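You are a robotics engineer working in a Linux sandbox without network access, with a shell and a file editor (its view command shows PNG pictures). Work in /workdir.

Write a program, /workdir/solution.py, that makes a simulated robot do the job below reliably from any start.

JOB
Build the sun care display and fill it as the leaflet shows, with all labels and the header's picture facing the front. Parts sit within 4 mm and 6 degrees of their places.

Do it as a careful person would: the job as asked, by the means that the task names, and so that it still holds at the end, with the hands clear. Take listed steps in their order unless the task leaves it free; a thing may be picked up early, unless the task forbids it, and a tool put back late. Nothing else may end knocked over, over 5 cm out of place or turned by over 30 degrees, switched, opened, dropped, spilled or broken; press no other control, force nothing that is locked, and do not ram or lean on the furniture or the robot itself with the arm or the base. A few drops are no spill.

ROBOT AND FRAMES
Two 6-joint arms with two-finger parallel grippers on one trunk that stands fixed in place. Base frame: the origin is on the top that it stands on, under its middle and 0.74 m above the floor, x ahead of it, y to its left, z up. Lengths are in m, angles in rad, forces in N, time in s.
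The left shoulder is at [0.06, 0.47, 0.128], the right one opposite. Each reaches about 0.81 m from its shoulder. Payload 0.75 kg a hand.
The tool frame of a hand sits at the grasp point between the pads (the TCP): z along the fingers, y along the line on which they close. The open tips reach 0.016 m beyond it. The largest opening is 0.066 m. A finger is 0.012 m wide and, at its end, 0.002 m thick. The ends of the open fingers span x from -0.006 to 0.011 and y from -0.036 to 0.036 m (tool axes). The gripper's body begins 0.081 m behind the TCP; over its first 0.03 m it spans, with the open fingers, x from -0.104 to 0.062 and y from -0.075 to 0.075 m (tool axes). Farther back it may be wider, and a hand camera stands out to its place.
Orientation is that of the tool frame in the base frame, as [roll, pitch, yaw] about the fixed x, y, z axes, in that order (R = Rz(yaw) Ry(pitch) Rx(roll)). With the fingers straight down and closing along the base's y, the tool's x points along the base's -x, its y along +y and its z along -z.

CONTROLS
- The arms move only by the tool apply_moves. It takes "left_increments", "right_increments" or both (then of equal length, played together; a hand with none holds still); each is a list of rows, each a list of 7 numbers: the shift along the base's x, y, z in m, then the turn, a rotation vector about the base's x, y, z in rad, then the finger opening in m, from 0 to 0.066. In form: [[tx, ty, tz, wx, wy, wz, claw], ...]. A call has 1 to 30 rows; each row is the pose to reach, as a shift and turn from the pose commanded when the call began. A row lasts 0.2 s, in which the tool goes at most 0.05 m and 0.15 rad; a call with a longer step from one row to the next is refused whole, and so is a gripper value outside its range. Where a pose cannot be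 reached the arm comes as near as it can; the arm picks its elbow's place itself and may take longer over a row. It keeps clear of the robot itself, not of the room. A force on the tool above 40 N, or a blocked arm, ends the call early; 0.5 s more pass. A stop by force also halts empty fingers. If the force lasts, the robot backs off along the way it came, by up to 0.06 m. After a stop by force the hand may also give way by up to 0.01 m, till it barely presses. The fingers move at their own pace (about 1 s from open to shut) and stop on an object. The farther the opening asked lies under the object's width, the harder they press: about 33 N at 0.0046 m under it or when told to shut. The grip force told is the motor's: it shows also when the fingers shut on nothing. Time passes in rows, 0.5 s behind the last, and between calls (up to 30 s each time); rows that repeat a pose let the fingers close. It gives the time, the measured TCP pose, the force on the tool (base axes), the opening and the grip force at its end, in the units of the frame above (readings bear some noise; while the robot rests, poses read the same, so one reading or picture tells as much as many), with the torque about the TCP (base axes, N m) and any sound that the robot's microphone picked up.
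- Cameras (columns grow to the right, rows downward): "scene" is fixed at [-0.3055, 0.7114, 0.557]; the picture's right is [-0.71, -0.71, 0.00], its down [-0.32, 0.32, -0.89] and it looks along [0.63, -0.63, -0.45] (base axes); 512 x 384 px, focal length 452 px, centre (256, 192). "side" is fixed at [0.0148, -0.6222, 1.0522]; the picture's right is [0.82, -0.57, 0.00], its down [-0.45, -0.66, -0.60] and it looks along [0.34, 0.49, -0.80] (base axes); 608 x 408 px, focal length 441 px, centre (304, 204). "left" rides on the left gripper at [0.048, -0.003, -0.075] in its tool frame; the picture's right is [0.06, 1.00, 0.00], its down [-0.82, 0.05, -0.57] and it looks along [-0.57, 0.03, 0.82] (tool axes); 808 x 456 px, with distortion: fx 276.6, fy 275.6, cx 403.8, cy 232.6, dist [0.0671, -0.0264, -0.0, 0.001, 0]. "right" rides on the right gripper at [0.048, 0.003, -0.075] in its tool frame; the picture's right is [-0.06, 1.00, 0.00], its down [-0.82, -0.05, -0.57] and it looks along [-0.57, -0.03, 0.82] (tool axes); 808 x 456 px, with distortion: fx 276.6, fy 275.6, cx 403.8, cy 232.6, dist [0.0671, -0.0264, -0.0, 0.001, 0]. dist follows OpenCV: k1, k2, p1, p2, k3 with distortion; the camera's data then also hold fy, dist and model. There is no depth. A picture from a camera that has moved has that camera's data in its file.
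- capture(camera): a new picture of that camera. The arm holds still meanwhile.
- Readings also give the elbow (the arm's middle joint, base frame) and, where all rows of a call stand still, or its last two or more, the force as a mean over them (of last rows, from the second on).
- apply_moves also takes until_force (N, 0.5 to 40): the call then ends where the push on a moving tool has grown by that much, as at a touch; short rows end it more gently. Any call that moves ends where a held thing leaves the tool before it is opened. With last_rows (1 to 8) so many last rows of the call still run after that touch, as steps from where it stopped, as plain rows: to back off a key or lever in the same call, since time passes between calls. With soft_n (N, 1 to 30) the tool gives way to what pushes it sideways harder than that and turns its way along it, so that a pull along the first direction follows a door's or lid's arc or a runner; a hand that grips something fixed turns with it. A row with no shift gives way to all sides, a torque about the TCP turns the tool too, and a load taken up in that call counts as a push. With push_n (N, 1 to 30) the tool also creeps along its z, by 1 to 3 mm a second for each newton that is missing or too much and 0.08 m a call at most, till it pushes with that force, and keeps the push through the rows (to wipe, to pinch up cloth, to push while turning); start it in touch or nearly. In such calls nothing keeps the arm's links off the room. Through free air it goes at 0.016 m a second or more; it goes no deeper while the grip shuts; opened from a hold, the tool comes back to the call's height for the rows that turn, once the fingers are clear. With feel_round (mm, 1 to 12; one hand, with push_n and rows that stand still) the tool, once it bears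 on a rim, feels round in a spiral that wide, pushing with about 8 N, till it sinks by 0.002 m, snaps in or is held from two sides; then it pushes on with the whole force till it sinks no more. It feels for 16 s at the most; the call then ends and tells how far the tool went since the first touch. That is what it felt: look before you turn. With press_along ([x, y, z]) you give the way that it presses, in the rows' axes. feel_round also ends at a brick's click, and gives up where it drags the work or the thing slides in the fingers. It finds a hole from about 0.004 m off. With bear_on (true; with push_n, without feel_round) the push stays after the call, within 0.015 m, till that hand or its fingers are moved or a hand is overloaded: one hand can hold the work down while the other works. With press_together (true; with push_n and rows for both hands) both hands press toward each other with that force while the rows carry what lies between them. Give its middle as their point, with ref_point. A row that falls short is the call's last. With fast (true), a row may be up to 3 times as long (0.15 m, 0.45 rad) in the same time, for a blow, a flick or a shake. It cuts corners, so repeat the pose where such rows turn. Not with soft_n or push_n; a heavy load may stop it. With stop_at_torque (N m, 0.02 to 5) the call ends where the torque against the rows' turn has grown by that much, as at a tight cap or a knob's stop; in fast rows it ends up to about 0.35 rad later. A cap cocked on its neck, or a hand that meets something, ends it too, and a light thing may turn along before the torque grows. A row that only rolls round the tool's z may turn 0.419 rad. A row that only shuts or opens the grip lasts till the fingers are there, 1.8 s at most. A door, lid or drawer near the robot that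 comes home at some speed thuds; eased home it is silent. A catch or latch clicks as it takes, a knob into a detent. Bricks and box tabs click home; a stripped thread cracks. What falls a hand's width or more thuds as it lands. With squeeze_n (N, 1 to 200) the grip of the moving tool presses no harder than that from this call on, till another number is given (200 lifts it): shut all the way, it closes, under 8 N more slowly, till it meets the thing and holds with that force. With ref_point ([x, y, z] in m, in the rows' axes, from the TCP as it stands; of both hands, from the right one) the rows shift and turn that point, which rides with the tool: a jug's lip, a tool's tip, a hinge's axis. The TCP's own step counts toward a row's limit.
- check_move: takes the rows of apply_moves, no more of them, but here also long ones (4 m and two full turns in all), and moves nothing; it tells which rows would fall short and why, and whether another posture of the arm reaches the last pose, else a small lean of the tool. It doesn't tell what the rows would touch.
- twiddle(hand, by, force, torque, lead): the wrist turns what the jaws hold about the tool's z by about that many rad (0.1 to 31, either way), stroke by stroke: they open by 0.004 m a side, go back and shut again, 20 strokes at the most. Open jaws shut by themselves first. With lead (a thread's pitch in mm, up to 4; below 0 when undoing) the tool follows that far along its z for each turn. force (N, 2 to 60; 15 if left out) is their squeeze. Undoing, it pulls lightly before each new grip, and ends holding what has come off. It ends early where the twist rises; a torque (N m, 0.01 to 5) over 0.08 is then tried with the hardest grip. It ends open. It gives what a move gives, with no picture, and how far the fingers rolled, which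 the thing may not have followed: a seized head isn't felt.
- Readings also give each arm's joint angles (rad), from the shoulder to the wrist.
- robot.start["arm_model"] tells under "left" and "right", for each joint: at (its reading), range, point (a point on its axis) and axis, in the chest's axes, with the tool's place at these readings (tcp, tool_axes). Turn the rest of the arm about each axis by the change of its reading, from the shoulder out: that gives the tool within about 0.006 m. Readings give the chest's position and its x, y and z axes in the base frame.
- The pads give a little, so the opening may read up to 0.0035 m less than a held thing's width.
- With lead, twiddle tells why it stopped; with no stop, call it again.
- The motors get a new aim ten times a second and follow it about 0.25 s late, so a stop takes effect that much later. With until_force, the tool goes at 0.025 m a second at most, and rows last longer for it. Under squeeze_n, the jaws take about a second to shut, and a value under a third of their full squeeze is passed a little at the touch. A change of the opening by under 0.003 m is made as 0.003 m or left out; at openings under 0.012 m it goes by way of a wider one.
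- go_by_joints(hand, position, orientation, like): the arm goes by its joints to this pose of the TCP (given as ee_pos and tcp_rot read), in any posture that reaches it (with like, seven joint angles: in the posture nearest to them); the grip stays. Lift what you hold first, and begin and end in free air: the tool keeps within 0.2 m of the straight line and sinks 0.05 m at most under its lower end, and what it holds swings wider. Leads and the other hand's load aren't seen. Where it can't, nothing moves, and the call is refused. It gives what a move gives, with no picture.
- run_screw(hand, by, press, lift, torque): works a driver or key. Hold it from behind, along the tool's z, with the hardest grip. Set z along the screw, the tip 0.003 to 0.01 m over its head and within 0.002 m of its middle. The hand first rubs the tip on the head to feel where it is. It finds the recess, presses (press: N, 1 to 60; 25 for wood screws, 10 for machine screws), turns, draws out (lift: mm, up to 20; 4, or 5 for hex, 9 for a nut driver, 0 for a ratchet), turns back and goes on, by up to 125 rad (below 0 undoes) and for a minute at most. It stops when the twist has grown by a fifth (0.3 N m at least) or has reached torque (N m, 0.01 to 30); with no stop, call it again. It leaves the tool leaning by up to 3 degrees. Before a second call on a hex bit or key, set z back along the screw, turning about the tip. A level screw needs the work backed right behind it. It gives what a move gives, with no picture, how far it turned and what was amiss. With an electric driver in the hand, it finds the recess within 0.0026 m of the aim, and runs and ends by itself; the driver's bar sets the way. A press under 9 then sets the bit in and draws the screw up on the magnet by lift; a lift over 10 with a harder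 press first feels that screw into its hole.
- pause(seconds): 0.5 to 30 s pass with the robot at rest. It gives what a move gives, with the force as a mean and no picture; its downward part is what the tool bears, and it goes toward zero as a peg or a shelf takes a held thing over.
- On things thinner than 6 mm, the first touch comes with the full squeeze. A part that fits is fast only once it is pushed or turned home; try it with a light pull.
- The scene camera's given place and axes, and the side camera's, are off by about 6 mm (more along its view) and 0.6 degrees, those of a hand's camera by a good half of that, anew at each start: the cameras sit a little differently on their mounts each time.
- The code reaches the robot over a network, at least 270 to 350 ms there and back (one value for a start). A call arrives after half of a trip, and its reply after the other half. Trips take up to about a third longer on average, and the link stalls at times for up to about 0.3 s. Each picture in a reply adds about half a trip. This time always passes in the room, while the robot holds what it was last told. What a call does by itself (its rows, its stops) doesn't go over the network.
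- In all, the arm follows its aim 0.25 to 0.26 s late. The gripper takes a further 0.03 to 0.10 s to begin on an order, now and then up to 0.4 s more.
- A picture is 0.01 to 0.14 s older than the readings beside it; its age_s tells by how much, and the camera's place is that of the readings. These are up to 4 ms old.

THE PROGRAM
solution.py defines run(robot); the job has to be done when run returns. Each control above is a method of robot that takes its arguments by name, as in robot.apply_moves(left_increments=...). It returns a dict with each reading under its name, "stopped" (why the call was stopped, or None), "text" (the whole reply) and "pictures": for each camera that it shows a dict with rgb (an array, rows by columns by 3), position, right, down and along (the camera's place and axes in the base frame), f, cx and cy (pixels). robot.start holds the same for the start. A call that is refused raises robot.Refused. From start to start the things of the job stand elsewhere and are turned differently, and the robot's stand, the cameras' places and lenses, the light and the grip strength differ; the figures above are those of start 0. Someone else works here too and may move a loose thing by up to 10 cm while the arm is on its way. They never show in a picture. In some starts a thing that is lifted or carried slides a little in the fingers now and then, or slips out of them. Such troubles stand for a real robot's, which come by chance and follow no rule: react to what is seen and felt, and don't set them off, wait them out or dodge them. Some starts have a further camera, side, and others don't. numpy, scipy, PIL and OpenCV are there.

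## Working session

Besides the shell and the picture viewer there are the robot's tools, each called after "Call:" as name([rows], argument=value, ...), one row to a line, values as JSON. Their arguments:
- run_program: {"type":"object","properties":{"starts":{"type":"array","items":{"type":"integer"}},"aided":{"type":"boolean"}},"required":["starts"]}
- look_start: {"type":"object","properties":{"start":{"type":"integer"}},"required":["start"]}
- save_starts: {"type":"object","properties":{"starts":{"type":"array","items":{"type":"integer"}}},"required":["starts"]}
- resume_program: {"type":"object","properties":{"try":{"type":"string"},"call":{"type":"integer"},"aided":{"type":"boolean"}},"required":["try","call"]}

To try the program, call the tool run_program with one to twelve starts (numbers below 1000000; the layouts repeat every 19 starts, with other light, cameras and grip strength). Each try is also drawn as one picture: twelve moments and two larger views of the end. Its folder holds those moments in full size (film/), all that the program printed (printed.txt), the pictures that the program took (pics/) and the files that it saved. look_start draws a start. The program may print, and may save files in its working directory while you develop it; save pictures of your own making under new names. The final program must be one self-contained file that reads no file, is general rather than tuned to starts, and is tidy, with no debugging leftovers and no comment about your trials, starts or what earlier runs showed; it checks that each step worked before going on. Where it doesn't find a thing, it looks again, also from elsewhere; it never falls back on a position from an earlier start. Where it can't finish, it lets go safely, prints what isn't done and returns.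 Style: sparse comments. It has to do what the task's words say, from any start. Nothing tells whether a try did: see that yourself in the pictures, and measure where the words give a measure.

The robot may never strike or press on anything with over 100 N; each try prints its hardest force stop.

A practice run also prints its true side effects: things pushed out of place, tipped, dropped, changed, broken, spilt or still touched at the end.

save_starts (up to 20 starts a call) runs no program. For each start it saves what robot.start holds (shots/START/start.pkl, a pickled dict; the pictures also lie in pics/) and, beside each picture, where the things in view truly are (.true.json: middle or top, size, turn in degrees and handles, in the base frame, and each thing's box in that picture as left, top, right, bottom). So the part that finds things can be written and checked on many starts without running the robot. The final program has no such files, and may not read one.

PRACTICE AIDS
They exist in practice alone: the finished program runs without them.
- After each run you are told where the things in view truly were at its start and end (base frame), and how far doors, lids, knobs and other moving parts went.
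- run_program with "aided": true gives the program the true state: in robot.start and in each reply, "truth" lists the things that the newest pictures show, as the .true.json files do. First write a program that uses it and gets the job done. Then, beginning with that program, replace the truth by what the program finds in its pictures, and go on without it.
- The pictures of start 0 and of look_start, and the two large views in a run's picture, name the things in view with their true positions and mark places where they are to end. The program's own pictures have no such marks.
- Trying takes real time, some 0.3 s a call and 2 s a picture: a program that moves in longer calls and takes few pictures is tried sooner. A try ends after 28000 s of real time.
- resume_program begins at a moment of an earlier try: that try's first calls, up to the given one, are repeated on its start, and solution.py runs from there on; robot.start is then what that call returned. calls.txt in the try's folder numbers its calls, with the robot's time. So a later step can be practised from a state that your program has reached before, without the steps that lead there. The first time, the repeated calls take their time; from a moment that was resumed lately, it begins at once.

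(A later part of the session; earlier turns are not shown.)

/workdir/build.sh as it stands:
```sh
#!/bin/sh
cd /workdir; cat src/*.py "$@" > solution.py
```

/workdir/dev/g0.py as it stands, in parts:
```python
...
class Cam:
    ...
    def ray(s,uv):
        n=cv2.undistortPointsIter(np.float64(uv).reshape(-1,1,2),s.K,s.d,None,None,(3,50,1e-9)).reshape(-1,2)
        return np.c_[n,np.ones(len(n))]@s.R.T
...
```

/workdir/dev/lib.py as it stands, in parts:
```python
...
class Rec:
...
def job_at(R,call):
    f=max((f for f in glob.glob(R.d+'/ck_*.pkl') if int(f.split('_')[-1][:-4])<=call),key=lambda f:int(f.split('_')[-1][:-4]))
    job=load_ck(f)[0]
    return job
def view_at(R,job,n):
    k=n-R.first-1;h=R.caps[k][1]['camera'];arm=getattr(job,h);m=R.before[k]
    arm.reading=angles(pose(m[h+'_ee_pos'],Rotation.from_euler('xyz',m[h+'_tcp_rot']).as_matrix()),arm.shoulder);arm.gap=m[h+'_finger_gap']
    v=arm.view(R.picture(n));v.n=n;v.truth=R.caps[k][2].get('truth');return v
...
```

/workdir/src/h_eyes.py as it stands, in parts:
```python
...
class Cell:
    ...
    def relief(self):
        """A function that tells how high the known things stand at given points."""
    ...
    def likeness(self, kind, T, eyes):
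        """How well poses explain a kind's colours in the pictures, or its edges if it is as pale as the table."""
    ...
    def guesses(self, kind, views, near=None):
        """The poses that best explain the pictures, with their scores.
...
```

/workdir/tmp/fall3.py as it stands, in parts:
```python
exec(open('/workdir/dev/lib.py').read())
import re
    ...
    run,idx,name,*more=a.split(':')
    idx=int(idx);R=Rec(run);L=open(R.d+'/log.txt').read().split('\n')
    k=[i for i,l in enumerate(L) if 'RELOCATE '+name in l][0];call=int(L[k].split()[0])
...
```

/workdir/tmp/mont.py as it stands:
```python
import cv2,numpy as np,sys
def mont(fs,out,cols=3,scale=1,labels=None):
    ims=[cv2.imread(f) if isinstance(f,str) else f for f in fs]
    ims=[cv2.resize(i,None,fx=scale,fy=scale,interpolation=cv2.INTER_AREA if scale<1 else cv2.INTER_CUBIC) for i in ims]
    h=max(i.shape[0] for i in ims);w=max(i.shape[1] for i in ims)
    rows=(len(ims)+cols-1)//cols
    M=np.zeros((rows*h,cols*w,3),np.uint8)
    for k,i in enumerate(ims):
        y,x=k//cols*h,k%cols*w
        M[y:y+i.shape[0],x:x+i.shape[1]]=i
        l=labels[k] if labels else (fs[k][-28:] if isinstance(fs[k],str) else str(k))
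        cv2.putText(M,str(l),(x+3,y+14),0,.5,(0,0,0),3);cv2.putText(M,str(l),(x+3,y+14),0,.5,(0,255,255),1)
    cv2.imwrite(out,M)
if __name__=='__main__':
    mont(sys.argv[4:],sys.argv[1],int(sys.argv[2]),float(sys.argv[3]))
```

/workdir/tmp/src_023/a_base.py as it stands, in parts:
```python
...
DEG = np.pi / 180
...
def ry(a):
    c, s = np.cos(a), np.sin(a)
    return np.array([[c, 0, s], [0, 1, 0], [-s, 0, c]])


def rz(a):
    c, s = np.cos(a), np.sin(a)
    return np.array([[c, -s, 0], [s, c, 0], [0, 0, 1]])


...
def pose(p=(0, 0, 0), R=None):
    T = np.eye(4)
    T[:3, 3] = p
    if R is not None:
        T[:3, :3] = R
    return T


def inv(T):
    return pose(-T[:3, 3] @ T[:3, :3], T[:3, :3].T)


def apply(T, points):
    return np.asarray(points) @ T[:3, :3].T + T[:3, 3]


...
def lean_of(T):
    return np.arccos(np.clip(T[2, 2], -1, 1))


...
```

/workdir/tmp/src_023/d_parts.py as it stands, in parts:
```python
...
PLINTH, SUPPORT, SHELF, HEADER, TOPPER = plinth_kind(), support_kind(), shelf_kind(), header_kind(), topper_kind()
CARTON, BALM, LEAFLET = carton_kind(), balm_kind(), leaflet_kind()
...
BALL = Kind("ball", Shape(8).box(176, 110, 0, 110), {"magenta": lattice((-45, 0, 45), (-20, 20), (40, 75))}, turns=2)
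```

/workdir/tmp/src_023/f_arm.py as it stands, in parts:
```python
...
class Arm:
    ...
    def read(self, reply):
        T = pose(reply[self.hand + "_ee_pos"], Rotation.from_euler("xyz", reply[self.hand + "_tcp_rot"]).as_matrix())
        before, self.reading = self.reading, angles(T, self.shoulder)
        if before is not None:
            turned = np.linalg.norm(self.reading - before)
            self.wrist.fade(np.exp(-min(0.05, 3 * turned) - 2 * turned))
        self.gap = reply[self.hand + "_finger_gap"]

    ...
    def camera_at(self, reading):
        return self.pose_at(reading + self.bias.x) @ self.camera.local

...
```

```bash
cd /workdir && cat > tmp/t.py <<'EOF'
exec(open('/workdir/dev/lib.py').read())
R=Rec('023_start36');L=open(R.d+'/log.txt').read().split('\n')
k=[i for i,l in enumerate(L) if 'RELOCATE shelf' in l][0];call=int(L[k].split()[0])
job=job_at(R,call);job.scenery=[x for x in job.things if x.kind in (LEAFLET,BALL)];t=job.shelf;t.known=False
views=[view_at(R,job,n) for n in (55,56,57)]
print([(x['name'],x['centre'],x['tilt']) for x in views[0].truth if np.linalg.norm(np.subtract(x['centre'],[.264,-.179,.05]))<.2])
print([(x.kind.name,x.middle) for x in job.things if np.linalg.norm(x.middle-[.264,-.179,.05])<.2])
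eyes=[(v,inv(v.arm.camera_at(v.reading))) for v in views];h=job.relief()
for s in (-1,1):
    T=pose([.264,-.179,.051],rz(-38*DEG)@ry(s*19*DEG))@pose(-SHELF.shape.middle)
    p=apply(T,SHELF.hull);g=p[:,2]-h(p)
    print(job.likeness(SHELF,T[None],eyes),g.min(),p[g.argmin()],np.sort(g)[:6])
for i in range(4):
    G=job.guesses(SHELF,views,np.array([.28,-.16,0]))
    print([(round(v,2),int(np.linalg.norm(apply(T,SHELF.shape.middle)-[.264,-.179,.051])*1000),int(lean_of(T)/DEG)) for v,T in G[:8]])
EOF
python3 tmp/t.py | sed 's/np.float64//g'
```

```text
[('shelf support', [0.363, -0.038, 0.048], 0), ('display shelf', [0.264, -0.179, 0.051], 19), ('green tester bottle', [0.388, -0.158, 0.044], 0), ('white tester bottle', [0.156, -0.295, 0.044], 0), ('cooling mask carton', [0.346, -0.278, 0.042], 6)]
[('shelf', array([ 0.27, -0.23,  0.01])), ('support', array([ 0.36, -0.04,  0.05])), ('green bottle', array([ 0.39, -0.16,  0.04])), ('carton', array([ 0.34, -0.27,  0.04])), ('white bottle', array([ 0.15, -0.29,  0.04]))]
[0.58] 0.0004947827499800564 [ 0.15 -0.12  0.  ] [0.   0.   0.   0.   0.   0.01]
[-0.23] -0.08170521544995968 [ 0.35 -0.28  0.  ] [-0.08 -0.08 -0.07 -0.07 -0.06 -0.06]
[((0.65), 10, 20), ((0.57), 51, 0), ((0.5), 23, 23), ((0.48), 14, 37), ((0.47), 39, 35), ((0.45), 48, 27), ((0.4), 44, 15), ((0.39), 89, 0)]
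[((0.68), 5, 34), ((0.64), 49, 0), ((0.63), 11, 23), ((0.51), 46, 27), ((0.43), 77, 26), ((0.37), 116, 27), ((0.36), 36, 39), ((0.35), 91, 0)]
[((0.59), 7, 26), ((0.56), 6, 25), ((0.55), 48, 0), ((0.45), 38, 25), ((0.4), 118, 27), ((0.39), 31, 23), ((0.36), 74, 27), ((0.36), 113, 33)]
[((0.72), 5, 18), ((0.4), 75, 27), ((0.37), 24, 13), ((0.36), 38, 38), ((0.34), 115, 27), ((0.32), 59, 0), ((0.31), 148, 5), ((0.29), 33, 16)]
```

```bash
cd /workdir && grep CHECKPOINT runs/024_start52/log.txt runs/024_start53/log.txt | cut -c1-90; cat > tmp/res.sh <<'EOF'
#!/bin/bash
# res.sh RUN CALL upto dropjson
echo "{\"resume\":\"/workdir/runs/$1/ck_$2.pkl\",\"upto\":$3,\"drop\":{\"${1##*start}\":$4}}" > /workdir/tmp/cfg.json; cd /workdir; ./build.sh dev/tail.py; cat tmp/cfg.json
EOF
chmod +x tmp/res.sh; tmp/res.sh 024_start52 104 3 '[[2,0.35]]'; ls runs/024_start52/*.pkl
```

```text
runs/024_start52/log.txt:  38   95.7 CHECKPOINT support
runs/024_start52/log.txt:  72  202.3 CHECKPOINT support
runs/024_start52/log.txt: 103  282.5 CHECKPOINT shelf
runs/024_start53/log.txt:  38   96.1 CHECKPOINT support
runs/024_start53/log.txt:  72  201.8 CHECKPOINT support
runs/024_start53/log.txt: 132  367.7 CHECKPOINT shelf
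runs/024_start53/log.txt: 161  435.8 CHECKPOINT header
runs/024_start53/log.txt: 196  518.1 CHECKPOINT topper
{"resume":"/workdir/runs/024_start52/ck_104.pkl","upto":3,"drop":{"52":[[2,0.35]]}}
runs/024_start52/ck_103.pkl
runs/024_start52/ck_38.pkl
runs/024_start52/ck_72.pkl
runs/024_start52/rec.pkl
```

```bash
cd /workdir; cat tmp/res.sh; cat tmp/cfg.json; cat build.sh; wc -l src/*.py dev/tail.py
```

```text
#!/bin/bash
# res.sh RUN CALL upto dropjson
echo "{\"resume\":\"/workdir/runs/$1/ck_$2.pkl\",\"upto\":$3,\"drop\":{\"${1##*start}\":$4}}" > /workdir/tmp/cfg.json; cd /workdir; ./build.sh dev/tail.py; cat tmp/cfg.json
{"resume":"/workdir/runs/024_start52/ck_104.pkl","upto":3,"drop":{"52":[[2,0.35]]}}
#!/bin/sh
cd /workdir; cat src/*.py "$@" > solution.py
   118 src/a_base.py
   117 src/b_shape.py
   237 src/c_see.py
   191 src/d_parts.py
   115 src/e_belief.py
   248 src/f_arm.py
   134 src/g_room.py
   482 src/h_eyes.py
   228 src/i_plan.py
   252 src/j_hands.py
   191 src/k_job.py
   162 dev/tail.py
  2475 total
```

```bash
cd /workdir; tmp/res.sh 024_start52 103 3 '[[2,0.35]]'; ls runs/024_start52 | head -30; cat dev/tail.py
```

```text
{"resume":"/workdir/runs/024_start52/ck_103.pkl","upto":3,"drop":{"52":[[2,0.35]]}}
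calls.txt
ck_103.pkl
ck_38.pkl
ck_72.pkl
film
film.png
log.txt
pics
printed.txt
rec.pkl
solution.py


# ================= development only
import pickle as _pk, time as _time, traceback as _tb, os as _os, json as _json
_CFG = _json.load(open('/workdir/tmp/cfg.json')) if _os.path.exists('/workdir/tmp/cfg.json') else {}
_NAME = {'plinth': 'display plinth', 'part holder': 'slotted part', 'board holder': 'slotted board', 'shelf': 'display shelf', 'carton': 'cooling',
         'lip balm': 'lip', 'support': 'shelf support', 'topper': 'sun topper'}
class _D:
    rec = []; fits = []; out = None; t = 0; calls = 0; pics = 0; truth = []; job = None; depth = 0; last = {}
def _f(x, d=1): return '[' + ' '.join(f'{v:.{d}f}' for v in np.ravel(x)) + ']'
def note(*a):
    _D.out.write(f'{_D.calls:4d} {_D.t:6.1f} ' + ' ' * _D.depth + ' '.join(map(str, a)) + '\n'); _D.out.flush()
class _Spy:
    def __init__(s, r): s.r = r; s.start = r.start; s.Refused = r.Refused; _D.truth = r.start.get('truth', [])
    def __getattr__(s, n):
        def f(**k):
            try: m = getattr(s.r, n)(**k)
            except s.Refused as e:
                _D.rec.append((n, k, str(e))); _D.calls += 1; note('REFUSED', n, e); raise
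            _D.calls += 1; _D.t = m.get('t', _D.t) or _D.t; _D.truth = m.get('truth') or _D.truth; _D.pics += n == 'capture'
            if 'left_ee_pos' in m: _D.last = m
            _moved(m.get('truth') or [])
            c = dict(m); c['pictures'] = {h: {a: b for a, b in p.items() if a != 'rgb'} for h, p in (m.get('pictures') or {}).items()}
            _D.rec.append((n, k, c))
            extra = [l for l in m['text'].split('\n') if l.strip() and not l.startswith(('left_', 'right_', 't:', 'chest', 'taken')) and 'allow a turn' not in l]
            if extra and n != 'capture': note('TEXT', n, ' / '.join(extra)[:300])
            return m
        return f
_seen = {}
def _moved(truth):
    for t in truth:
        if t['name'].startswith(('lip', 'shelf support')): continue
        old = _seen.get(t['name']); _seen[t['name']] = t
        held = _D.job and any(a.load and t['name'].startswith(_NAME.get(a.load.kind.name, a.load.kind.name.split()[0])) for a in _D.job.arms)
        if old and not held and np.linalg.norm(np.subtract(old['centre'], t['centre'])) > 0.006: note('MOVED', t['name'], old['centre'], old['yaw'], t['centre'], t['yaw'], t['tilt'])
def _terr(thing):
    k = thing.kind; c = [t for t in _D.truth if t['name'].startswith(_NAME.get(k.name, k.name.split()[0]))]
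    if not c or not thing.known: return ''
    m = thing.middle; t = min(c, key=lambda t: np.linalg.norm(m - t['centre']))
    dy = wrap((yaw_of(thing.T) - (t['yaw'] + 90 * (k is SUPPORT)) * DEG) * (k.turns or 0)) / (k.turns or 1) / DEG
    return f"err{_f((m - t['centre']) / MM)} {dy:.1f}d lean {lean_of(thing.T) / DEG:.1f}/{t['tilt']}"
def _spy(cls, name, before=None, after=None):
    if not hasattr(cls, name): return
    old = getattr(cls, name)
    def new(s, *a, **k):
        if before: note(before(s, *a, **k)); _D.depth += 1
        try: o = old(s, *a, **k)
        except Trouble as e:
            if not hasattr(e, 'told'): e.told = 1; note('TROUBLE', e, '/'.join(f.name for f in _tb.extract_tb(e.__traceback__) if f.name != 'new'))
            raise
        finally: _D.depth -= bool(before)
        if after:
            t = after(s, o, *a, **k)
            if t: note(t)
        return o
    setattr(cls, name, new)
def _nm(x):
    if isinstance(x, Arm): return x.hand[0].upper()
    if isinstance(x, Thing): return x.kind.name
    if isinstance(x, Seat): return x.thing.kind.name
    return str(x) if isinstance(x, (int, float, np.integer, str)) else ''
_oldview = Arm.view
def _view(s, p): v = _oldview(s, p); v.n = _D.pics; v.mount = s.camera.local; v.gap = s.gap; v.lens = s.lens.x; return v
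Arm.view = _view
_oldfind = View.find
def _find(s, shape, X, doubt, bl=()):
    f = _oldfind(s, shape, X, doubt, bl); _D.fit = f; _D.X = X; return f
View.find = _find
_oldfit = Cell.fit
def _fit(s, view, kind, X, *a, **k):
    _D.fit = None; o = _oldfit(s, view, kind, X, *a, **k); f = _D.fit
    _D.fits.append(dict(n=view.n, hand=view.arm.hand, kind=kind.name, exp=X, X=f.X if f else None, ok=bool(o), lens=view.lens, mount=view.mount, gap=view.gap, share=f.share if f else 0))
    _D.said = (f'n{f.count} s{f.share:.2f} u{f.surprise:.1f} d{_f(offset(X, f.X) / [MM, MM, MM, DEG, DEG, DEG])}' if f else '')
    return o
Cell.fit = _fit
_spy(Cell, 'track', None, lambda s, o, v, t, *a, **k: f"#{v.n}{_nm(v.arm)} {_nm(t)} {o} {_D.said} {_terr(t)}{'' if t.faced else ' unfaced'} {_where(t.parent.arm) if isinstance(t.parent, JointErrors) else ''}")
_spy(Job, 'search', None, lambda s, o, t, *a, **k: f"search {_nm(t)} {o} {_f(t.middle / MM, 0)} {_terr(t)}")
for _n in ('install', 'inspect', 'pick', 'insert', 'put_down', 'let_go', 'relocate', 'take_stock', 'park', 'set_aside', 'review', 'enter', 'leave', 'drag', 'straighten', 'plumb', 'lower'):
    _spy(Job, _n, lambda s, *a, _n=_n, **k: _n.upper() + ' ' + ' '.join(map(_nm, a)) + (_f(a[3], 0) if _n == 'enter' else ''))
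def _plan(s, o, seat, *a, **k):
    G = o[2]['pose']
    return f"plan {o[0]:.1f} {_nm(o[1])} w{o[2]['width'] / MM:.0f} spot{_f(apply(G, PAD) / MM, 0)} z{_f(G[:3, 2], 2)} {'STAGE ' + _f(o[4][:2, 3] / MM, 0) if o[3] is None else '' if o[3] is seat else 'STOPOVER'}"
_spy(Job, 'plan', None, _plan)
_spy(Job, 'install', None, lambda s, o, seat, *a, **k: f"seated {_nm(seat)} {seat.filled()} {_f(seat.error() / UNITS)} {_terr(seat.thing)}")
_START = _os.getcwd().split('start')[-1]
_DROP = list(_CFG.get('drop', {}).get(_START, []))
_oldgo = Cell.go
def _go(s, arm, q, *a, **k):
    hit = [d for d in _DROP if arm.load and s.seats[d[0]].thing is arm.load]
    if not hit: return _oldgo(s, arm, q, *a, **k)
    _DROP.remove(hit[0]); old = arm.play
    def play(aims, *a, **k):
        del arm.play; n = max(1, int(len(aims) * hit[0][1])); note('INDUCED DROP', _f(arm.pose_at(aims[n])[:3, 3] / MM, 0))
        old(aims[:n]); old([aims[n]] * 3, min(arm.gap + 0.012, OPEN)); old([aims[n]], 0.0); return 'the held thing left the tool'
    arm.play = play
    return _oldgo(s, arm, q, *a, **k)
Cell.go = _go
_oldplumb = Job.plumb
def _plumb(s, arm):
    k = _CFG.get('lean', {}).pop(_START, 0)
    if not k: return _oldplumb(s, arm)
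    _oldplumb(s, arm); note('INDUCED LEAN'); arm.line(shifted(arm.tool, np.array([k * MM, 0, 0])), speed=0.08)
Job.plumb = _plumb
_spy(Job, 'lean', None, lambda s, o: f'lean {o / DEG:.2f}')
def _line(s, o, *Ts, **k):
    T = Ts[-1]; p = s.load.local[:3, 3] if s.load else PAD
    return f"{'line' if k.get('free', 1) else 'press'} {_nm(s)} miss{_f((apply(s.tool, p) - apply(T, p)) / MM)} {_where(s)} F{_f(_D.last[s.hand + '_contact_force'], 0)}"
_spy(Arm, 'line', None, _line)
def _where(s):
    j = _D.job; t = s.load
    if not t: return ''
    seat = [x for x in j.seats if x.thing is t][0]; x = seat.error() / UNITS; x[2] -= seat.depth / MM
    x[2] += 0; return 'at' + _f(x) if abs(x[:3]).max() < 50 else f'z {t.T[2, 3] / MM:.1f}'
_spy(Arm, 'creep', None, lambda s, o, steps: f"{'wiggle' if len(steps) > 20 else 'creep'} {_nm(s)} {_f(np.sum(steps, 0) / MM, 0) if len(steps) <= 20 else ''} {_where(s)} F{_f(_D.last[s.hand + '_contact_force'], 0)} {o or ''}")
_spy(Arm, 'set_jaw', None, lambda s, o, j, **k: f"jaw {_nm(s)} {j / MM:.1f} -> {s.gap / MM:.1f} {_D.last[s.hand + '_grip_force']}N {o or ''}")
_spy(Cell, 'go', None, lambda s, o, arm, q, *a, **k: f"go {_nm(arm)} {_f(arm.tool[:3, 3] / MM, 0)} q{_f(q, 2)} miss{_f((arm.tool[:3, 3] - arm.pose_at(q)[:3, 3]) / MM)}")
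_KINDS = {k.name: k for v in list(globals().values()) for k in (v if isinstance(v, list) else [v]) if isinstance(k, Kind)}
class _P(_pk.Pickler):
    def persistent_id(s, o):
        if isinstance(o, _Spy): return 'robot', 0
        if isinstance(o, Kind): return 'kind', o.name
        if isinstance(o, type) and globals().get(o.__name__) is o and o.__module__ == Kind.__module__: return 'class', o.__name__
def _load(path, robot):
    class U(_pk.Unpickler):
        def persistent_load(s, p): return robot if p[0] == 'robot' else _KINDS[p[1]] if p[0] == 'kind' else globals()[p[1]]
    return U(open(path, 'rb')).load()
def _save(job, tag):
    keep = [a.sample for a in job.arms]
    for a in job.arms:
        a.sample = v = object.__new__(View); v.__dict__.update({k: x for k, x in keep[job.arms.index(a)].__dict__.items() if k not in ('rgb', 'image', 'light', 'ridges', 'bare', 'paints')})
    with open(f'ck_{_D.calls}.pkl', 'wb') as f: _P(f).dump((job, _D.calls, _D.pics))
    for a, v in zip(job.arms, keep): a.sample = v
    note('CHECKPOINT', tag)
class _Stop(BaseException): pass
_oldinstall = Job.install
def _install(s, seat, *a, **k):
    if not _D.depth and not _CFG.get('nock'): _save(s, _nm(seat))
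    if s.seats.index(seat) >= _CFG.get('upto', 99): raise _Stop
    return _oldinstall(s, seat, *a, **k)
Job.install = _install
_oldpatch = Cell.read_patch
def _verdict():
    log = open('log.txt').read()
    return ' '.join(f'{w[:8]}:{log.count(w)}' for w in ('TROUBLE', 'ENTER', 'RELOCATE', 'left the tool; the commanded pose is now the measured one\n', 'INDUCED', 'DRAG'))
_oldinit, _oldrun = Job.__init__, run
def _init(s, robot):
    if robot.start.get('t', 0) > 0.5 or 'arm_model' not in robot.start:
        job, _D.calls, _D.pics = _load(_CFG['resume'], robot); _D.first = _D.pics
        s.__dict__.update(job.__dict__); Job.take_stock = lambda s: None; s.left.other, s.right.other = s.right, s.left; exec(_CFG.get('fix', ''), globals(), dict(s=s))
    else: _oldinit(s, robot)
    _D.job = s
Job.__init__ = _init
def run(robot):
    _D.out = open('log.txt', 'w'); _D.first = 0; t0 = _time.process_time()
    start = dict(robot.start); start['pictures'] = {h: p for h, p in start.get('pictures', {}).items() if h in SIDE}
    try: _oldrun(_Spy(robot))
    except _Stop: pass
    except Exception as e:
        note(_tb.format_exc()); print('CRASH', repr(e)[:200], '/'.join(f'{f.name}' for f in _tb.extract_tb(e.__traceback__) if f.name != 'new'))
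    for t in _D.job.things: note('END', _nm(t), _f(t.middle / MM), _terr(t))
    print(_verdict(), f'calls {_D.calls} pics {_D.pics} t {_D.t:.0f} cpu {_time.process_time() - t0:.0f} done {len(_D.job.done)}')
    if not _CFG.get('norec'): _pk.dump(dict(start=start, rec=_D.rec, fits=_D.fits, first=_D.first), open('rec.pkl', 'wb'))
```

Call:
resume_program(try="024_start52", call=103, aided=true)

```text
start 52: the program ran to its end; ended at 712 s after 135 calls; force stops 0; side effects: none; picture: runs/025_start52/film.png
truly, at the start (base frame, m): shelf support middle [0.277, 0.358, 0.044], turned -81.0 degrees; shelf support middle [0.287, 0.299, 0.044], turned -81.0 degrees; display shelf middle [0.107, -0.305, 0.007], turned -5.0 degrees; header board middle [0.471, 0.076, 0.108], turned -70.0 degrees; sun topper middle [0.302, 0.205, 0.04], turned -81.0 degrees; yellow tester tube middle [0.409, -0.233, 0.056], turned -83.0 degrees; orange tester tube middle [0.471, -0.277, 0.056], turned -177.0 degrees; blue tester tube middle [0.439, -0.348, 0.056], turned 95.0 degrees; green tester bottle middle [0.385, -0.508, 0.044], turned 58.0 degrees; white tester bottle middle [0.436, -0.092, 0.044], turned -143.0 degrees; cooling mask carton middle [0.51, -0.145, 0.041], turned -11.0 degrees; lip balm stick middle [0.292, -0.426, 0.035], turned -125.0 degrees; lip balm stick middle [0.138, -0.199, 0.035], turned -94.0 degrees; display plinth middle [0.285, -0.07, 0.013], turned -90.0 degrees; slotted part holder middle [0.292, 0.269, 0.011], turned -81.0 degrees; slotted board holder middle [0.475, 0.078, 0.011], turned -70.0 degrees
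truly, at the end (base frame, m): shelf support middle [0.313, -0.188, 0.048], turned -90.0 degrees; shelf support middle [0.313, 0.048, 0.048], turned 90.0 degrees; display shelf middle [0.313, -0.07, 0.073], turned 90.0 degrees; header board middle [0.471, 0.076, 0.108], turned -70.0 degrees; sun topper middle [0.302, 0.206, 0.04], turned -81.0 degrees; yellow tester tube middle [0.412, -0.232, 0.056], turned -82.0 degrees; orange tester tube middle [0.471, -0.277, 0.056], turned -177.0 degrees; blue tester tube middle [0.439, -0.348, 0.056], turned 95.0 degrees; green tester bottle middle [0.385, -0.508, 0.044], turned 58.0 degrees; white tester bottle middle [0.436, -0.092, 0.044], turned -143.0 degrees; cooling mask carton middle [0.51, -0.145, 0.041], turned -11.0 degrees; lip balm stick middle [0.308, -0.482, 0.012], turned -176.0 degrees; lip balm stick middle [0.184, 0.028, 0.012], turned -174.0 degrees; display plinth middle [0.285, -0.07, 0.013], turned -90.0 degrees; slotted board holder middle [0.475, 0.078, 0.011], turned -70.0 degrees; slotted part holder middle [0.292, 0.27, 0.011], turned -81.0 degrees
TROUBLE:3 ENTER:1 RELOCATE:5 left the:0 INDUCED:1 DRAG:0 calls 238 pics 96 t 711 cpu 125 done 3
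```

```bash
cd /workdir; grep -v '^ *[0-9]* *[0-9.]* *\(go\|line\|#\)' runs/025_start52/log.txt | cut -c1-190 | head -90; tmp/res.sh 024_start53 196 5 '[[4,0.4]]'
```

```text
 103    0.0 CHECKPOINT shelf
 103    0.0 INSTALL shelf
 103    0.0  INSPECT shelf
 103    0.0   PARK L
 106  293.3  plan 1.6 R w56 spot[30 0 11] z[-0.67 0.00 -0.74] 
 106  293.3  PICK R shelf 
 106  293.3   PARK L
 113  308.8   jaw R 0.0 -> 55.4 25.8N 
 115  311.6  INSERT R shelf 
 115  311.6   INDUCED DROP [193 -221 149]
 118  323.6   TROUBLE the arm stopped: the held thing left the tool _go/go
 119  324.7  jaw R 0.0 -> 0.0 24.6N 
 120  326.6  jaw R 68.0 -> 66.0 0.1N 
 122  331.1  jaw R 66.0 -> 66.0 0.2N 
 122  331.1  INSPECT shelf
 122  331.1   RELOCATE shelf
 122  331.1    PARK L
 124  335.4    PARK L
 126  343.0    PARK L
 128  347.5    search shelf True [127 -263 6] err[-6.9 -1.8 -0.8] 52.7d lean 179.3/180
 128  347.5   PARK L
 130  364.8  INSPECT lip balm
 130  364.8   RELOCATE lip balm
 130  364.8    PARK L
 132  371.2    PARK L
 134  378.5    PARK L
 136  383.2    search lip balm False [178 -10 27] 
 136  383.2    PARK L
 138  393.2    search lip balm True [179 26 12] err[-4.9 -2.5 -0.4] 0.0d lean 89.4/90
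 138  393.2   PARK L
 140  410.4   PARK L
 142  417.1   PARK L
 144  422.2  INSPECT shelf
 144  422.2   PARK L
 146  427.0  plan 9.0 R w56 spot[0 0 3] z[-0.00 0.00 1.00] STAGE [310 -367]
 146  427.0  PICK R shelf 
 146  427.0   PARK L
 154  445.8   jaw R 0.0 -> 55.4 26.0N 
 156  448.6  PUT_DOWN R 
 161  466.0   press R miss[0.2 0.2 0.8] z 134.6 F[1 -3 6]
 161  466.0   LET_GO R
 162  467.3    MOVED display shelf [0.316, -0.356, 0.135] -92.0 [0.317, -0.371, 0.135] 90.0 84
 162  467.3    jaw R 67.4 -> 66.0 0.0N 
 163  470.7    MOVED display shelf [0.317, -0.371, 0.135] 90.0 [0.316, -0.429, 0.11] 91.0 51
 164  471.8    jaw R 66.0 -> 66.0 0.1N 
 164  471.8  INSPECT shelf
 164  471.8   PARK L
 165  475.3   MOVED display shelf [0.316, -0.429, 0.11] 91.0 [0.318, -0.451, 0.135] 104.0 82
 166  475.3   RELOCATE shelf
 166  475.3    PARK L
 167  480.8    MOVED display shelf [0.318, -0.451, 0.135] 104.0 [0.263, -0.314, 0.057] -132.0 142
 167  480.8    TEXT apply_moves stops so far: 1 / stopped in row 18 (right hand): the arm was blocked (hand on something outside); the commanded pose is now the measured one
 168  481.9    MOVED display shelf [0.263, -0.314, 0.057] -132.0 [0.291, -0.327, 0.007] -140.0 180
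 168  481.9    TEXT go_by_joints stops so far: 1
 168  481.9    TROUBLE the arm stopped: stopped in row 18 (right hand): the arm was blocked (hand on something outside); the commanded pose is now the measured one _go/go
 168  481.9  INSPECT shelf
 168  481.9   RELOCATE shelf
 168  481.9    PARK L
 169  486.0    TEXT apply_moves stops so far: 1
 170  486.0    PARK L
 171  494.4    TEXT apply_moves stops so far: 1
 172  496.8    TEXT apply_moves stops so far: 1
 173  496.8    PARK L
 174  503.8    TEXT apply_moves stops so far: 1
 175  503.8    search shelf True [284 -329 7] err[-6.6 -2.2 0.3] -45.2d lean 179.6/180
 175  503.8   PARK L
 176  529.6   TEXT apply_moves stops so far: 1
 177  529.6  INSPECT lip balm
 177  529.6   RELOCATE lip balm
 177  529.6    PARK L
 178  534.1    TEXT apply_moves stops so far: 1
 179  534.1    PARK L
 180  541.0    TEXT apply_moves stops so far: 1
 181  541.0    PARK L
 182  549.2    TEXT apply_moves stops so far: 1
 183  551.6    TEXT apply_moves stops so far: 1
 184  551.6    search lip balm True [302 -483 16] err[-5.9 -1.1 4.0] 0.0d lean 76.6/90
 184  551.6   PARK L
 185  567.3   TEXT apply_moves stops so far: 1
 186  567.3  INSPECT shelf
 186  567.3   PARK L
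 187  573.2   TEXT apply_moves stops so far: 1
 188  573.2  plan 8.8 R w56 spot[0 0 3] z[-0.00 0.00 1.00] STAGE [250 -397]
 188  573.2  PICK R shelf 
 188  573.2   PARK L
 189  583.5   TEXT apply_moves stops so far: 1
 191  586.7   TEXT apply_moves stops so far: 1
 193  590.8   TEXT apply_moves stops so far: 1
 195  593.1   TEXT apply_moves stops so far: 1
 195  593.1   jaw R 0.0 -> 55.4 25.9N 
{"resume":"/workdir/runs/024_start53/ck_196.pkl","upto":5,"drop":{"53":[[4,0.4]]}}
```

View /workdir/runs/025_start52/film.png

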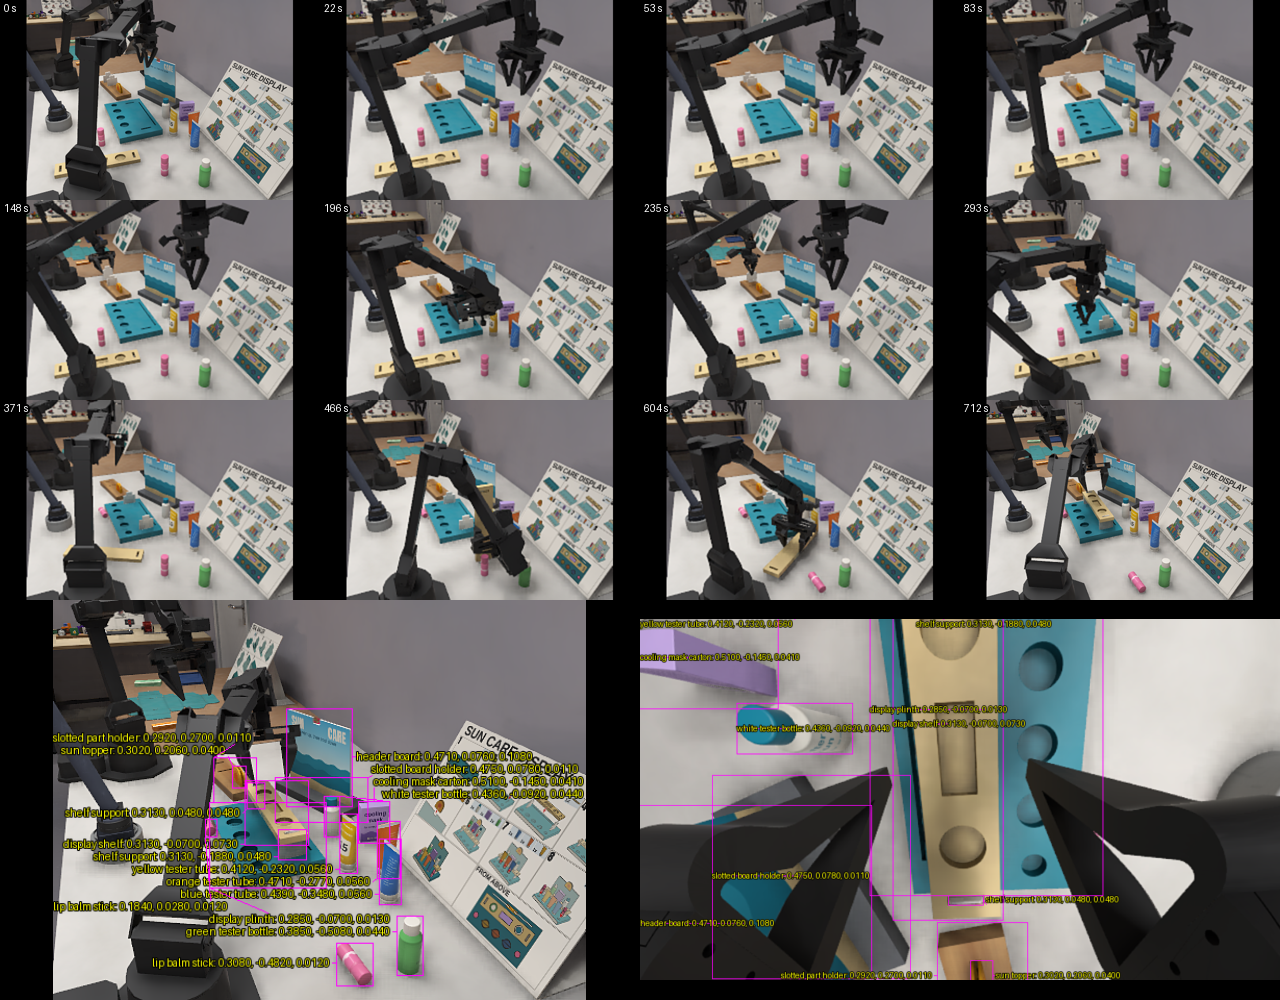

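```bash
cd /workdir; grep -v 'stops so far: 1$' runs/025_start52/log.txt | awk '$1>=146 && $1<=166 || $1>=195' | cut -c1-190 | head -100
```

```text
 146  427.0   #62R shelf True n236 s1.00 u0.2 d[-0.1 1.0 -0.2 -0.1 0.1 0.1] err[-6.4 -0.9 -0.2] -4.6d lean 179.5/180 
 146  427.0   #62R plinth True n308 s0.98 u0.2 d[-0.3 0.0 0.2 0.0 -0.0 -0.0] err[-5.3 -2.2 1.1] -0.3d lean 0.1/0 
 146  427.0   #62R lip balm True n87 s0.95 u0.1 d[-0.2 0.4 0.1 -0.0 -0.0 0.0] err[-7.4 -2.8 0.2] 0.0d lean 0.0/0 
 146  427.0  plan 9.0 R w56 spot[0 0 3] z[-0.00 0.00 1.00] STAGE [310 -367]
 146  427.0  PICK R shelf 
 146  427.0   PARK L
 147  433.9   go R [123 -260 79] q[1.27 -0.31 2.43 0.00 1.04 -1.39] miss[-1.7 0.5 1.3]
 148  433.9   #63R shelf True n109 s1.00 u0.1 d[-0.3 0.2 -0.1 -0.1 -0.1 0.0] err[-6.1 -1.1 -0.2] 4.0d lean 179.6/180 
 149  437.4   line R miss[0.1 -0.1 0.1]  F[-0 -3 -1]
 150  437.4   #64R shelf True n109 s1.00 u0.2 d[-0.4 0.1 -0.2 -0.2 -0.0 -0.1] err[-5.8 -1.3 -0.1] 11.2d lean 179.7/180 
 151  441.3   line R miss[-0.6 -1.6 -0.3]  F[-0 -3 -2]
 152  441.3   #65R shelf True n104 s0.99 u0.3 d[-0.2 0.1 -0.2 -0.1 -0.0 -0.1] err[-5.7 -1.4 -0.1] 17.3d lean 179.7/180 
 153  444.3   line R miss[-0.2 0.2 0.4]  F[0 -4 -0]
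 154  445.8   jaw R 0.0 -> 55.4 26.0N 
 155  448.6   line R miss[-0.4 -0.6 -0.3] z 33.7 F[-0 0 -4]
 156  448.6   #66R shelf True n97 s1.00 u0.2 d[-0.5 -0.1 -0.2 -0.3 0.1 0.0] err[-5.6 -2.0 0.8] -17.7d lean 179.7/180 z 33.8
 156  448.6  PUT_DOWN R 
 158  460.4   go R [310 -371 158] q[-0.38 0.18 2.41 1.24 1.77 -2.62] miss[0.2 -0.2 -0.6]
 159  460.4   #67R shelf True n98 s1.00 u0.4 d[0.4 -0.0 -0.2 -0.1 -0.2 -0.0] err[-6.8 -3.4 -0.5] 13.0d lean 90.6/91 z 154.5
 160  464.0   line R miss[-0.8 -0.4 -0.8] z 139.0 F[-4 2 -1]
 161  466.0   press R miss[0.2 0.2 0.8] z 134.6 F[1 -3 6]
 161  466.0   LET_GO R
 162  467.3    MOVED display shelf [0.316, -0.356, 0.135] -92.0 [0.317, -0.371, 0.135] 90.0 84
 162  467.3    jaw R 67.4 -> 66.0 0.0N 
 163  470.7    MOVED display shelf [0.317, -0.371, 0.135] 90.0 [0.316, -0.429, 0.11] 91.0 51
 163  470.7    line R miss[-0.2 0.2 -1.1]  F[-1 -1 -2]
 164  471.8    jaw R 66.0 -> 66.0 0.1N 
 164  471.8  INSPECT shelf
 164  471.8   PARK L
 165  475.3   MOVED display shelf [0.316, -0.429, 0.11] 91.0 [0.318, -0.451, 0.135] 104.0 82
 165  475.3   go R [319 -431 179] q[-0.45 -0.11 2.18 0.83 1.64 -2.24] miss[2.4 -1.2 1.2]
 166  475.3   #68R shelf False n6 s0.05 u6.3 d[-1.9 3.2 -0.5 0.0 1.8 18.2] err[-7.7 91.2 -0.4] -14.5d lean 90.0/82 
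 166  475.3   RELOCATE shelf
 166  475.3    PARK L
 195  593.1   jaw R 0.0 -> 55.4 25.9N 
 196  596.1   line R miss[-1.3 -0.4 -1.0] z 33.0 F[-2 -1 -3]
 197  596.1   #81R shelf True n97 s0.99 u0.4 d[-0.9 -0.1 -0.1 -0.5 0.2 0.1] err[-7.1 -2.3 0.1] 8.2d lean 179.9/180 z 33.1
 197  596.1  PUT_DOWN R 
 197  596.1   TROUBLE there is no clear way _go/go
 198  603.8  jaw R 0.0 -> 55.4 26.4N 
 198  603.8  SET_ASIDE R
 199  607.3   line R miss[0.6 0.4 -1.3] z 62.7 F[1 2 -3]
 200  607.3   #82R shelf True n98 s1.00 u0.9 d[-0.1 0.0 -0.6 -0.0 -0.3 -0.0] err[-7.4 -2.8 1.2] -19.7d lean 179.6/180 z 63.2
 200  607.3   plan 7.4 R w55 spot[1 0 4] z[0.00 -0.01 1.00] STAGE [370 -457]
 200  607.3   PUT_DOWN R 
 202  626.5    go R [370 -461 151] q[-0.55 0.39 2.06 1.14 1.91 0.62] miss[-0.3 -0.7 -0.0]
 203  626.5    #83R shelf True n85 s0.86 u13.1 d[0.1 -0.1 2.4 0.0 -0.3 -0.1] err[-7.2 -4.5 19.6] -86.3d lean 89.7/90 z 154.6
 204  630.1    line R miss[0.4 0.4 13.4] z 153.2 F[-3 1 19]
 205  633.4    press R miss[0.7 0.4 15.1] z 148.9 F[-4 0 28]
 206  636.4    press R miss[0.8 0.5 15.6] z 147.4 F[-3 1 28]
 207  639.5    press R miss[1.0 0.5 16.4] z 146.2 F[-2 -1 27]
 207  639.5    LET_GO R
 208  640.8     jaw R 67.4 -> 66.0 0.1N 
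 209  644.2     line R miss[-0.3 0.2 -0.8]  F[1 0 -1]
 210  645.3     jaw R 66.0 -> 66.0 0.0N 
 210  645.3  INSPECT shelf
 210  645.3   PARK L
 211  652.3   go R [410 -362 201] q[0.49 0.35 1.31 -0.39 2.00 2.46] miss[-0.1 0.1 -0.8]
 212  652.3   #84R shelf True n425 s0.95 u4.7 d[10.5 1.3 3.0 0.0 1.5 1.5] err[-7.7 -2.2 1.2] 0.7d lean 90.1/90 
 212  652.3   #84R green bottle True n55 s0.92 u0.3 d[-0.6 -0.7 0.3 -0.0 0.1 -0.0] err[-7.4 -2.7 0.1] -72.1d lean 0.1/0 unfaced 
 212  652.3   #84R yellow tube None  err[-6.2 -2.4 0.2] -0.3d lean 0.1/0 
 212  652.3   #84R orange tube None  err[-6.9 -2.0 0.2] -0.2d lean 0.0/0 
 212  652.3   #84R blue tube None  err[-6.3 -3.2 0.1] -0.8d lean 0.0/0 
 212  652.3   #84R lip balm True n51 s0.98 u2.9 d[-0.3 -0.9 1.5 0.1 0.1 0.0] err[-7.3 -0.3 1.5] 0.0d lean 90.6/90 
 212  652.3  plan 0.6 R w56 spot[0 0 11] z[0.36 0.00 -0.93] 
 212  652.3  PICK R shelf 
 212  652.3   PARK L
 213  657.3   go R [370 -391 180] q[0.70 0.30 1.77 -0.86 1.94 2.34] miss[-0.7 0.5 -1.9]
 214  657.3   #85R shelf True n237 s0.98 u0.8 d[0.4 0.6 -0.6 0.4 0.1 -0.1] err[-8.0 -1.6 0.4] 0.3d lean 89.9/90 
 215  660.8   line R miss[-0.6 1.0 -0.9]  F[1 1 -1]
 216  660.8   #86R shelf True n246 s1.00 u0.1 d[0.1 -0.1 0.0 0.1 0.1 -0.0] err[-7.9 -1.6 0.2] 0.1d lean 90.0/90 
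 217  665.1   line R miss[-0.8 0.3 -0.6]  F[2 2 -0]
 218  665.1   #87R shelf True n194 s0.95 u0.2 d[-0.2 -0.1 -0.2 0.0 0.1 -0.0] err[-7.8 -1.6 0.3] 0.1d lean 90.0/90 
 219  667.5   jaw R 0.0 -> 55.4 25.7N 
 220  670.4   line R miss[-1.0 0.2 -2.4] z 152.9 F[0 0 -3]
 221  670.4   #88R shelf True n185 s0.95 u0.0 d[-0.1 0.1 -0.2 0.2 0.1 -0.3] err[-7.8 -1.7 0.1] -36.7d lean 89.8/90 z 153.1
 221  670.4  INSERT R shelf 
 223  686.7   go R [307 -68 113] q[1.09 0.69 0.95 -0.17 1.83 -0.50] miss[-0.8 -0.2 -1.3]
 224  686.7   #89R plinth True n141 s1.00 u0.2 d[0.5 -0.5 -0.3 -0.0 -0.0 0.2] err[-5.7 -2.0 1.1] -0.2d lean 0.1/0 
 224  686.7   #89R shelf True n192 s0.99 u0.3 d[0.2 -0.1 -0.1 0.1 -0.0 0.0] err[-6.3 -2.2 0.0] -0.4d lean 0.1/0 at[0.1 -0.5 12.9 -0.0 -0.1 -0.2]
 225  692.9   go L [206 159 277] q[-1.13 -0.34 1.82 -0.01 1.20 0.03] miss[-0.4 1.9 -2.7]
 226  692.9   #90L plinth True n383 s0.97 u0.2 d[-0.0 -0.2 -0.6 0.0 0.1 -0.1] err[-5.7 -2.1 1.1] -0.2d lean 0.1/0 
 226  692.9   #90L shelf True n160 s0.84 u0.3 d[-0.1 0.3 -0.3 0.1 -0.1 0.1] err[-5.9 -2.3 0.4] -0.5d lean 0.3/0 at[0.0 0.0 13.3 0.2 -0.2 -0.2]
 226  692.9   ENTER R shelf   [0 0]
 227  696.3    line R miss[-0.8 -0.3 -2.4] at[0.3 -0.8 3.6 -0.2 -0.2 0.1] F[0 2 -1]
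 228  696.3    #91R plinth True n180 s0.99 u0.1 d[0.1 0.1 0.0 0.1 -0.0 0.0] err[-5.7 -2.2 1.1] -0.2d lean 0.1/0 
 228  696.3    #91R shelf True n191 s0.98 u0.1 d[0.0 -0.0 0.1 0.0 0.2 -0.0] err[-5.7 -2.6 -0.2] -0.2d lean 0.1/0 at[0.3 -0.9 3.7 -0.3 0.0 0.0]
 229  696.3    #92L plinth True n384 s0.97 u0.1 d[-0.2 -0.0 -0.3 -0.0 0.0 -0.0] err[-5.7 -2.2 1.1] -0.2d lean 0.1/0 
 229  696.3    #92L shelf True n145 s0.84 u0.3 d[-0.0 0.4 -0.2 0.2 -0.1 0.0] err[-5.7 -2.5 -0.2] -0.2d lean 0.1/0 at[0.2 -0.8 3.7 -0.2 -0.1 -0.0]
 230  700.2    press R miss[0.0 0.3 -0.4] at[-0.3 0.0 -5.4 -0.2 -0.1 0.1] F[1 2 3]
 231  700.2    #93L plinth True n381 s0.98 u0.2 d[0.2 0.2 0.4 0.0 -0.0 0.0] err[-5.7 -2.2 1.1] -0.2d lean 0.1/0 
 231  700.2    #93L shelf True n137 s0.85 u0.2 d[0.3 0.3 -0.1 0.3 -0.1 0.1] err[-5.7 -2.2 -0.2] 0.0d lean 0.2/0 at[-0.1 0.1 -5.4 0.0 -0.1 0.2]
 232  703.9    press R miss[0.3 -0.0 1.7] at[0.0 0.3 -17.3 0.1 -0.2 0.1] F[3 10 14]
 233  703.9    #94L plinth True n365 s0.96 u0.3 d[0.3 0.2 0.4 0.0 -0.1 0.0] err[-5.7 -2.2 1.1] -0.2d lean 0.1/0 
 233  703.9    #94L shelf True n109 s0.80 u0.1 d[0.2 0.2 0.3 0.3 -0.0 0.0] err[-5.5 -2.4 0.0] -0.1d lean 0.4/0 at[0.1 0.4 -17.1 0.3 -0.1 0.1]
 233  703.9   LET_GO R shelf
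 234  706.1    jaw R 67.4 -> 66.0 0.1N 
 235  709.6    line R miss[-0.4 -0.8 3.1]  F[-4 -7 -3]
 236  710.6    jaw R 66.0 -> 66.0 0.0N 
 237  710.6   #95L plinth True n371 s0.97 u0.1 d[0.1 -0.2 -0.1 0.0 0.0 -0.0] err[-5.8 -2.2 1.1] -0.2d lean 0.1/0 
```

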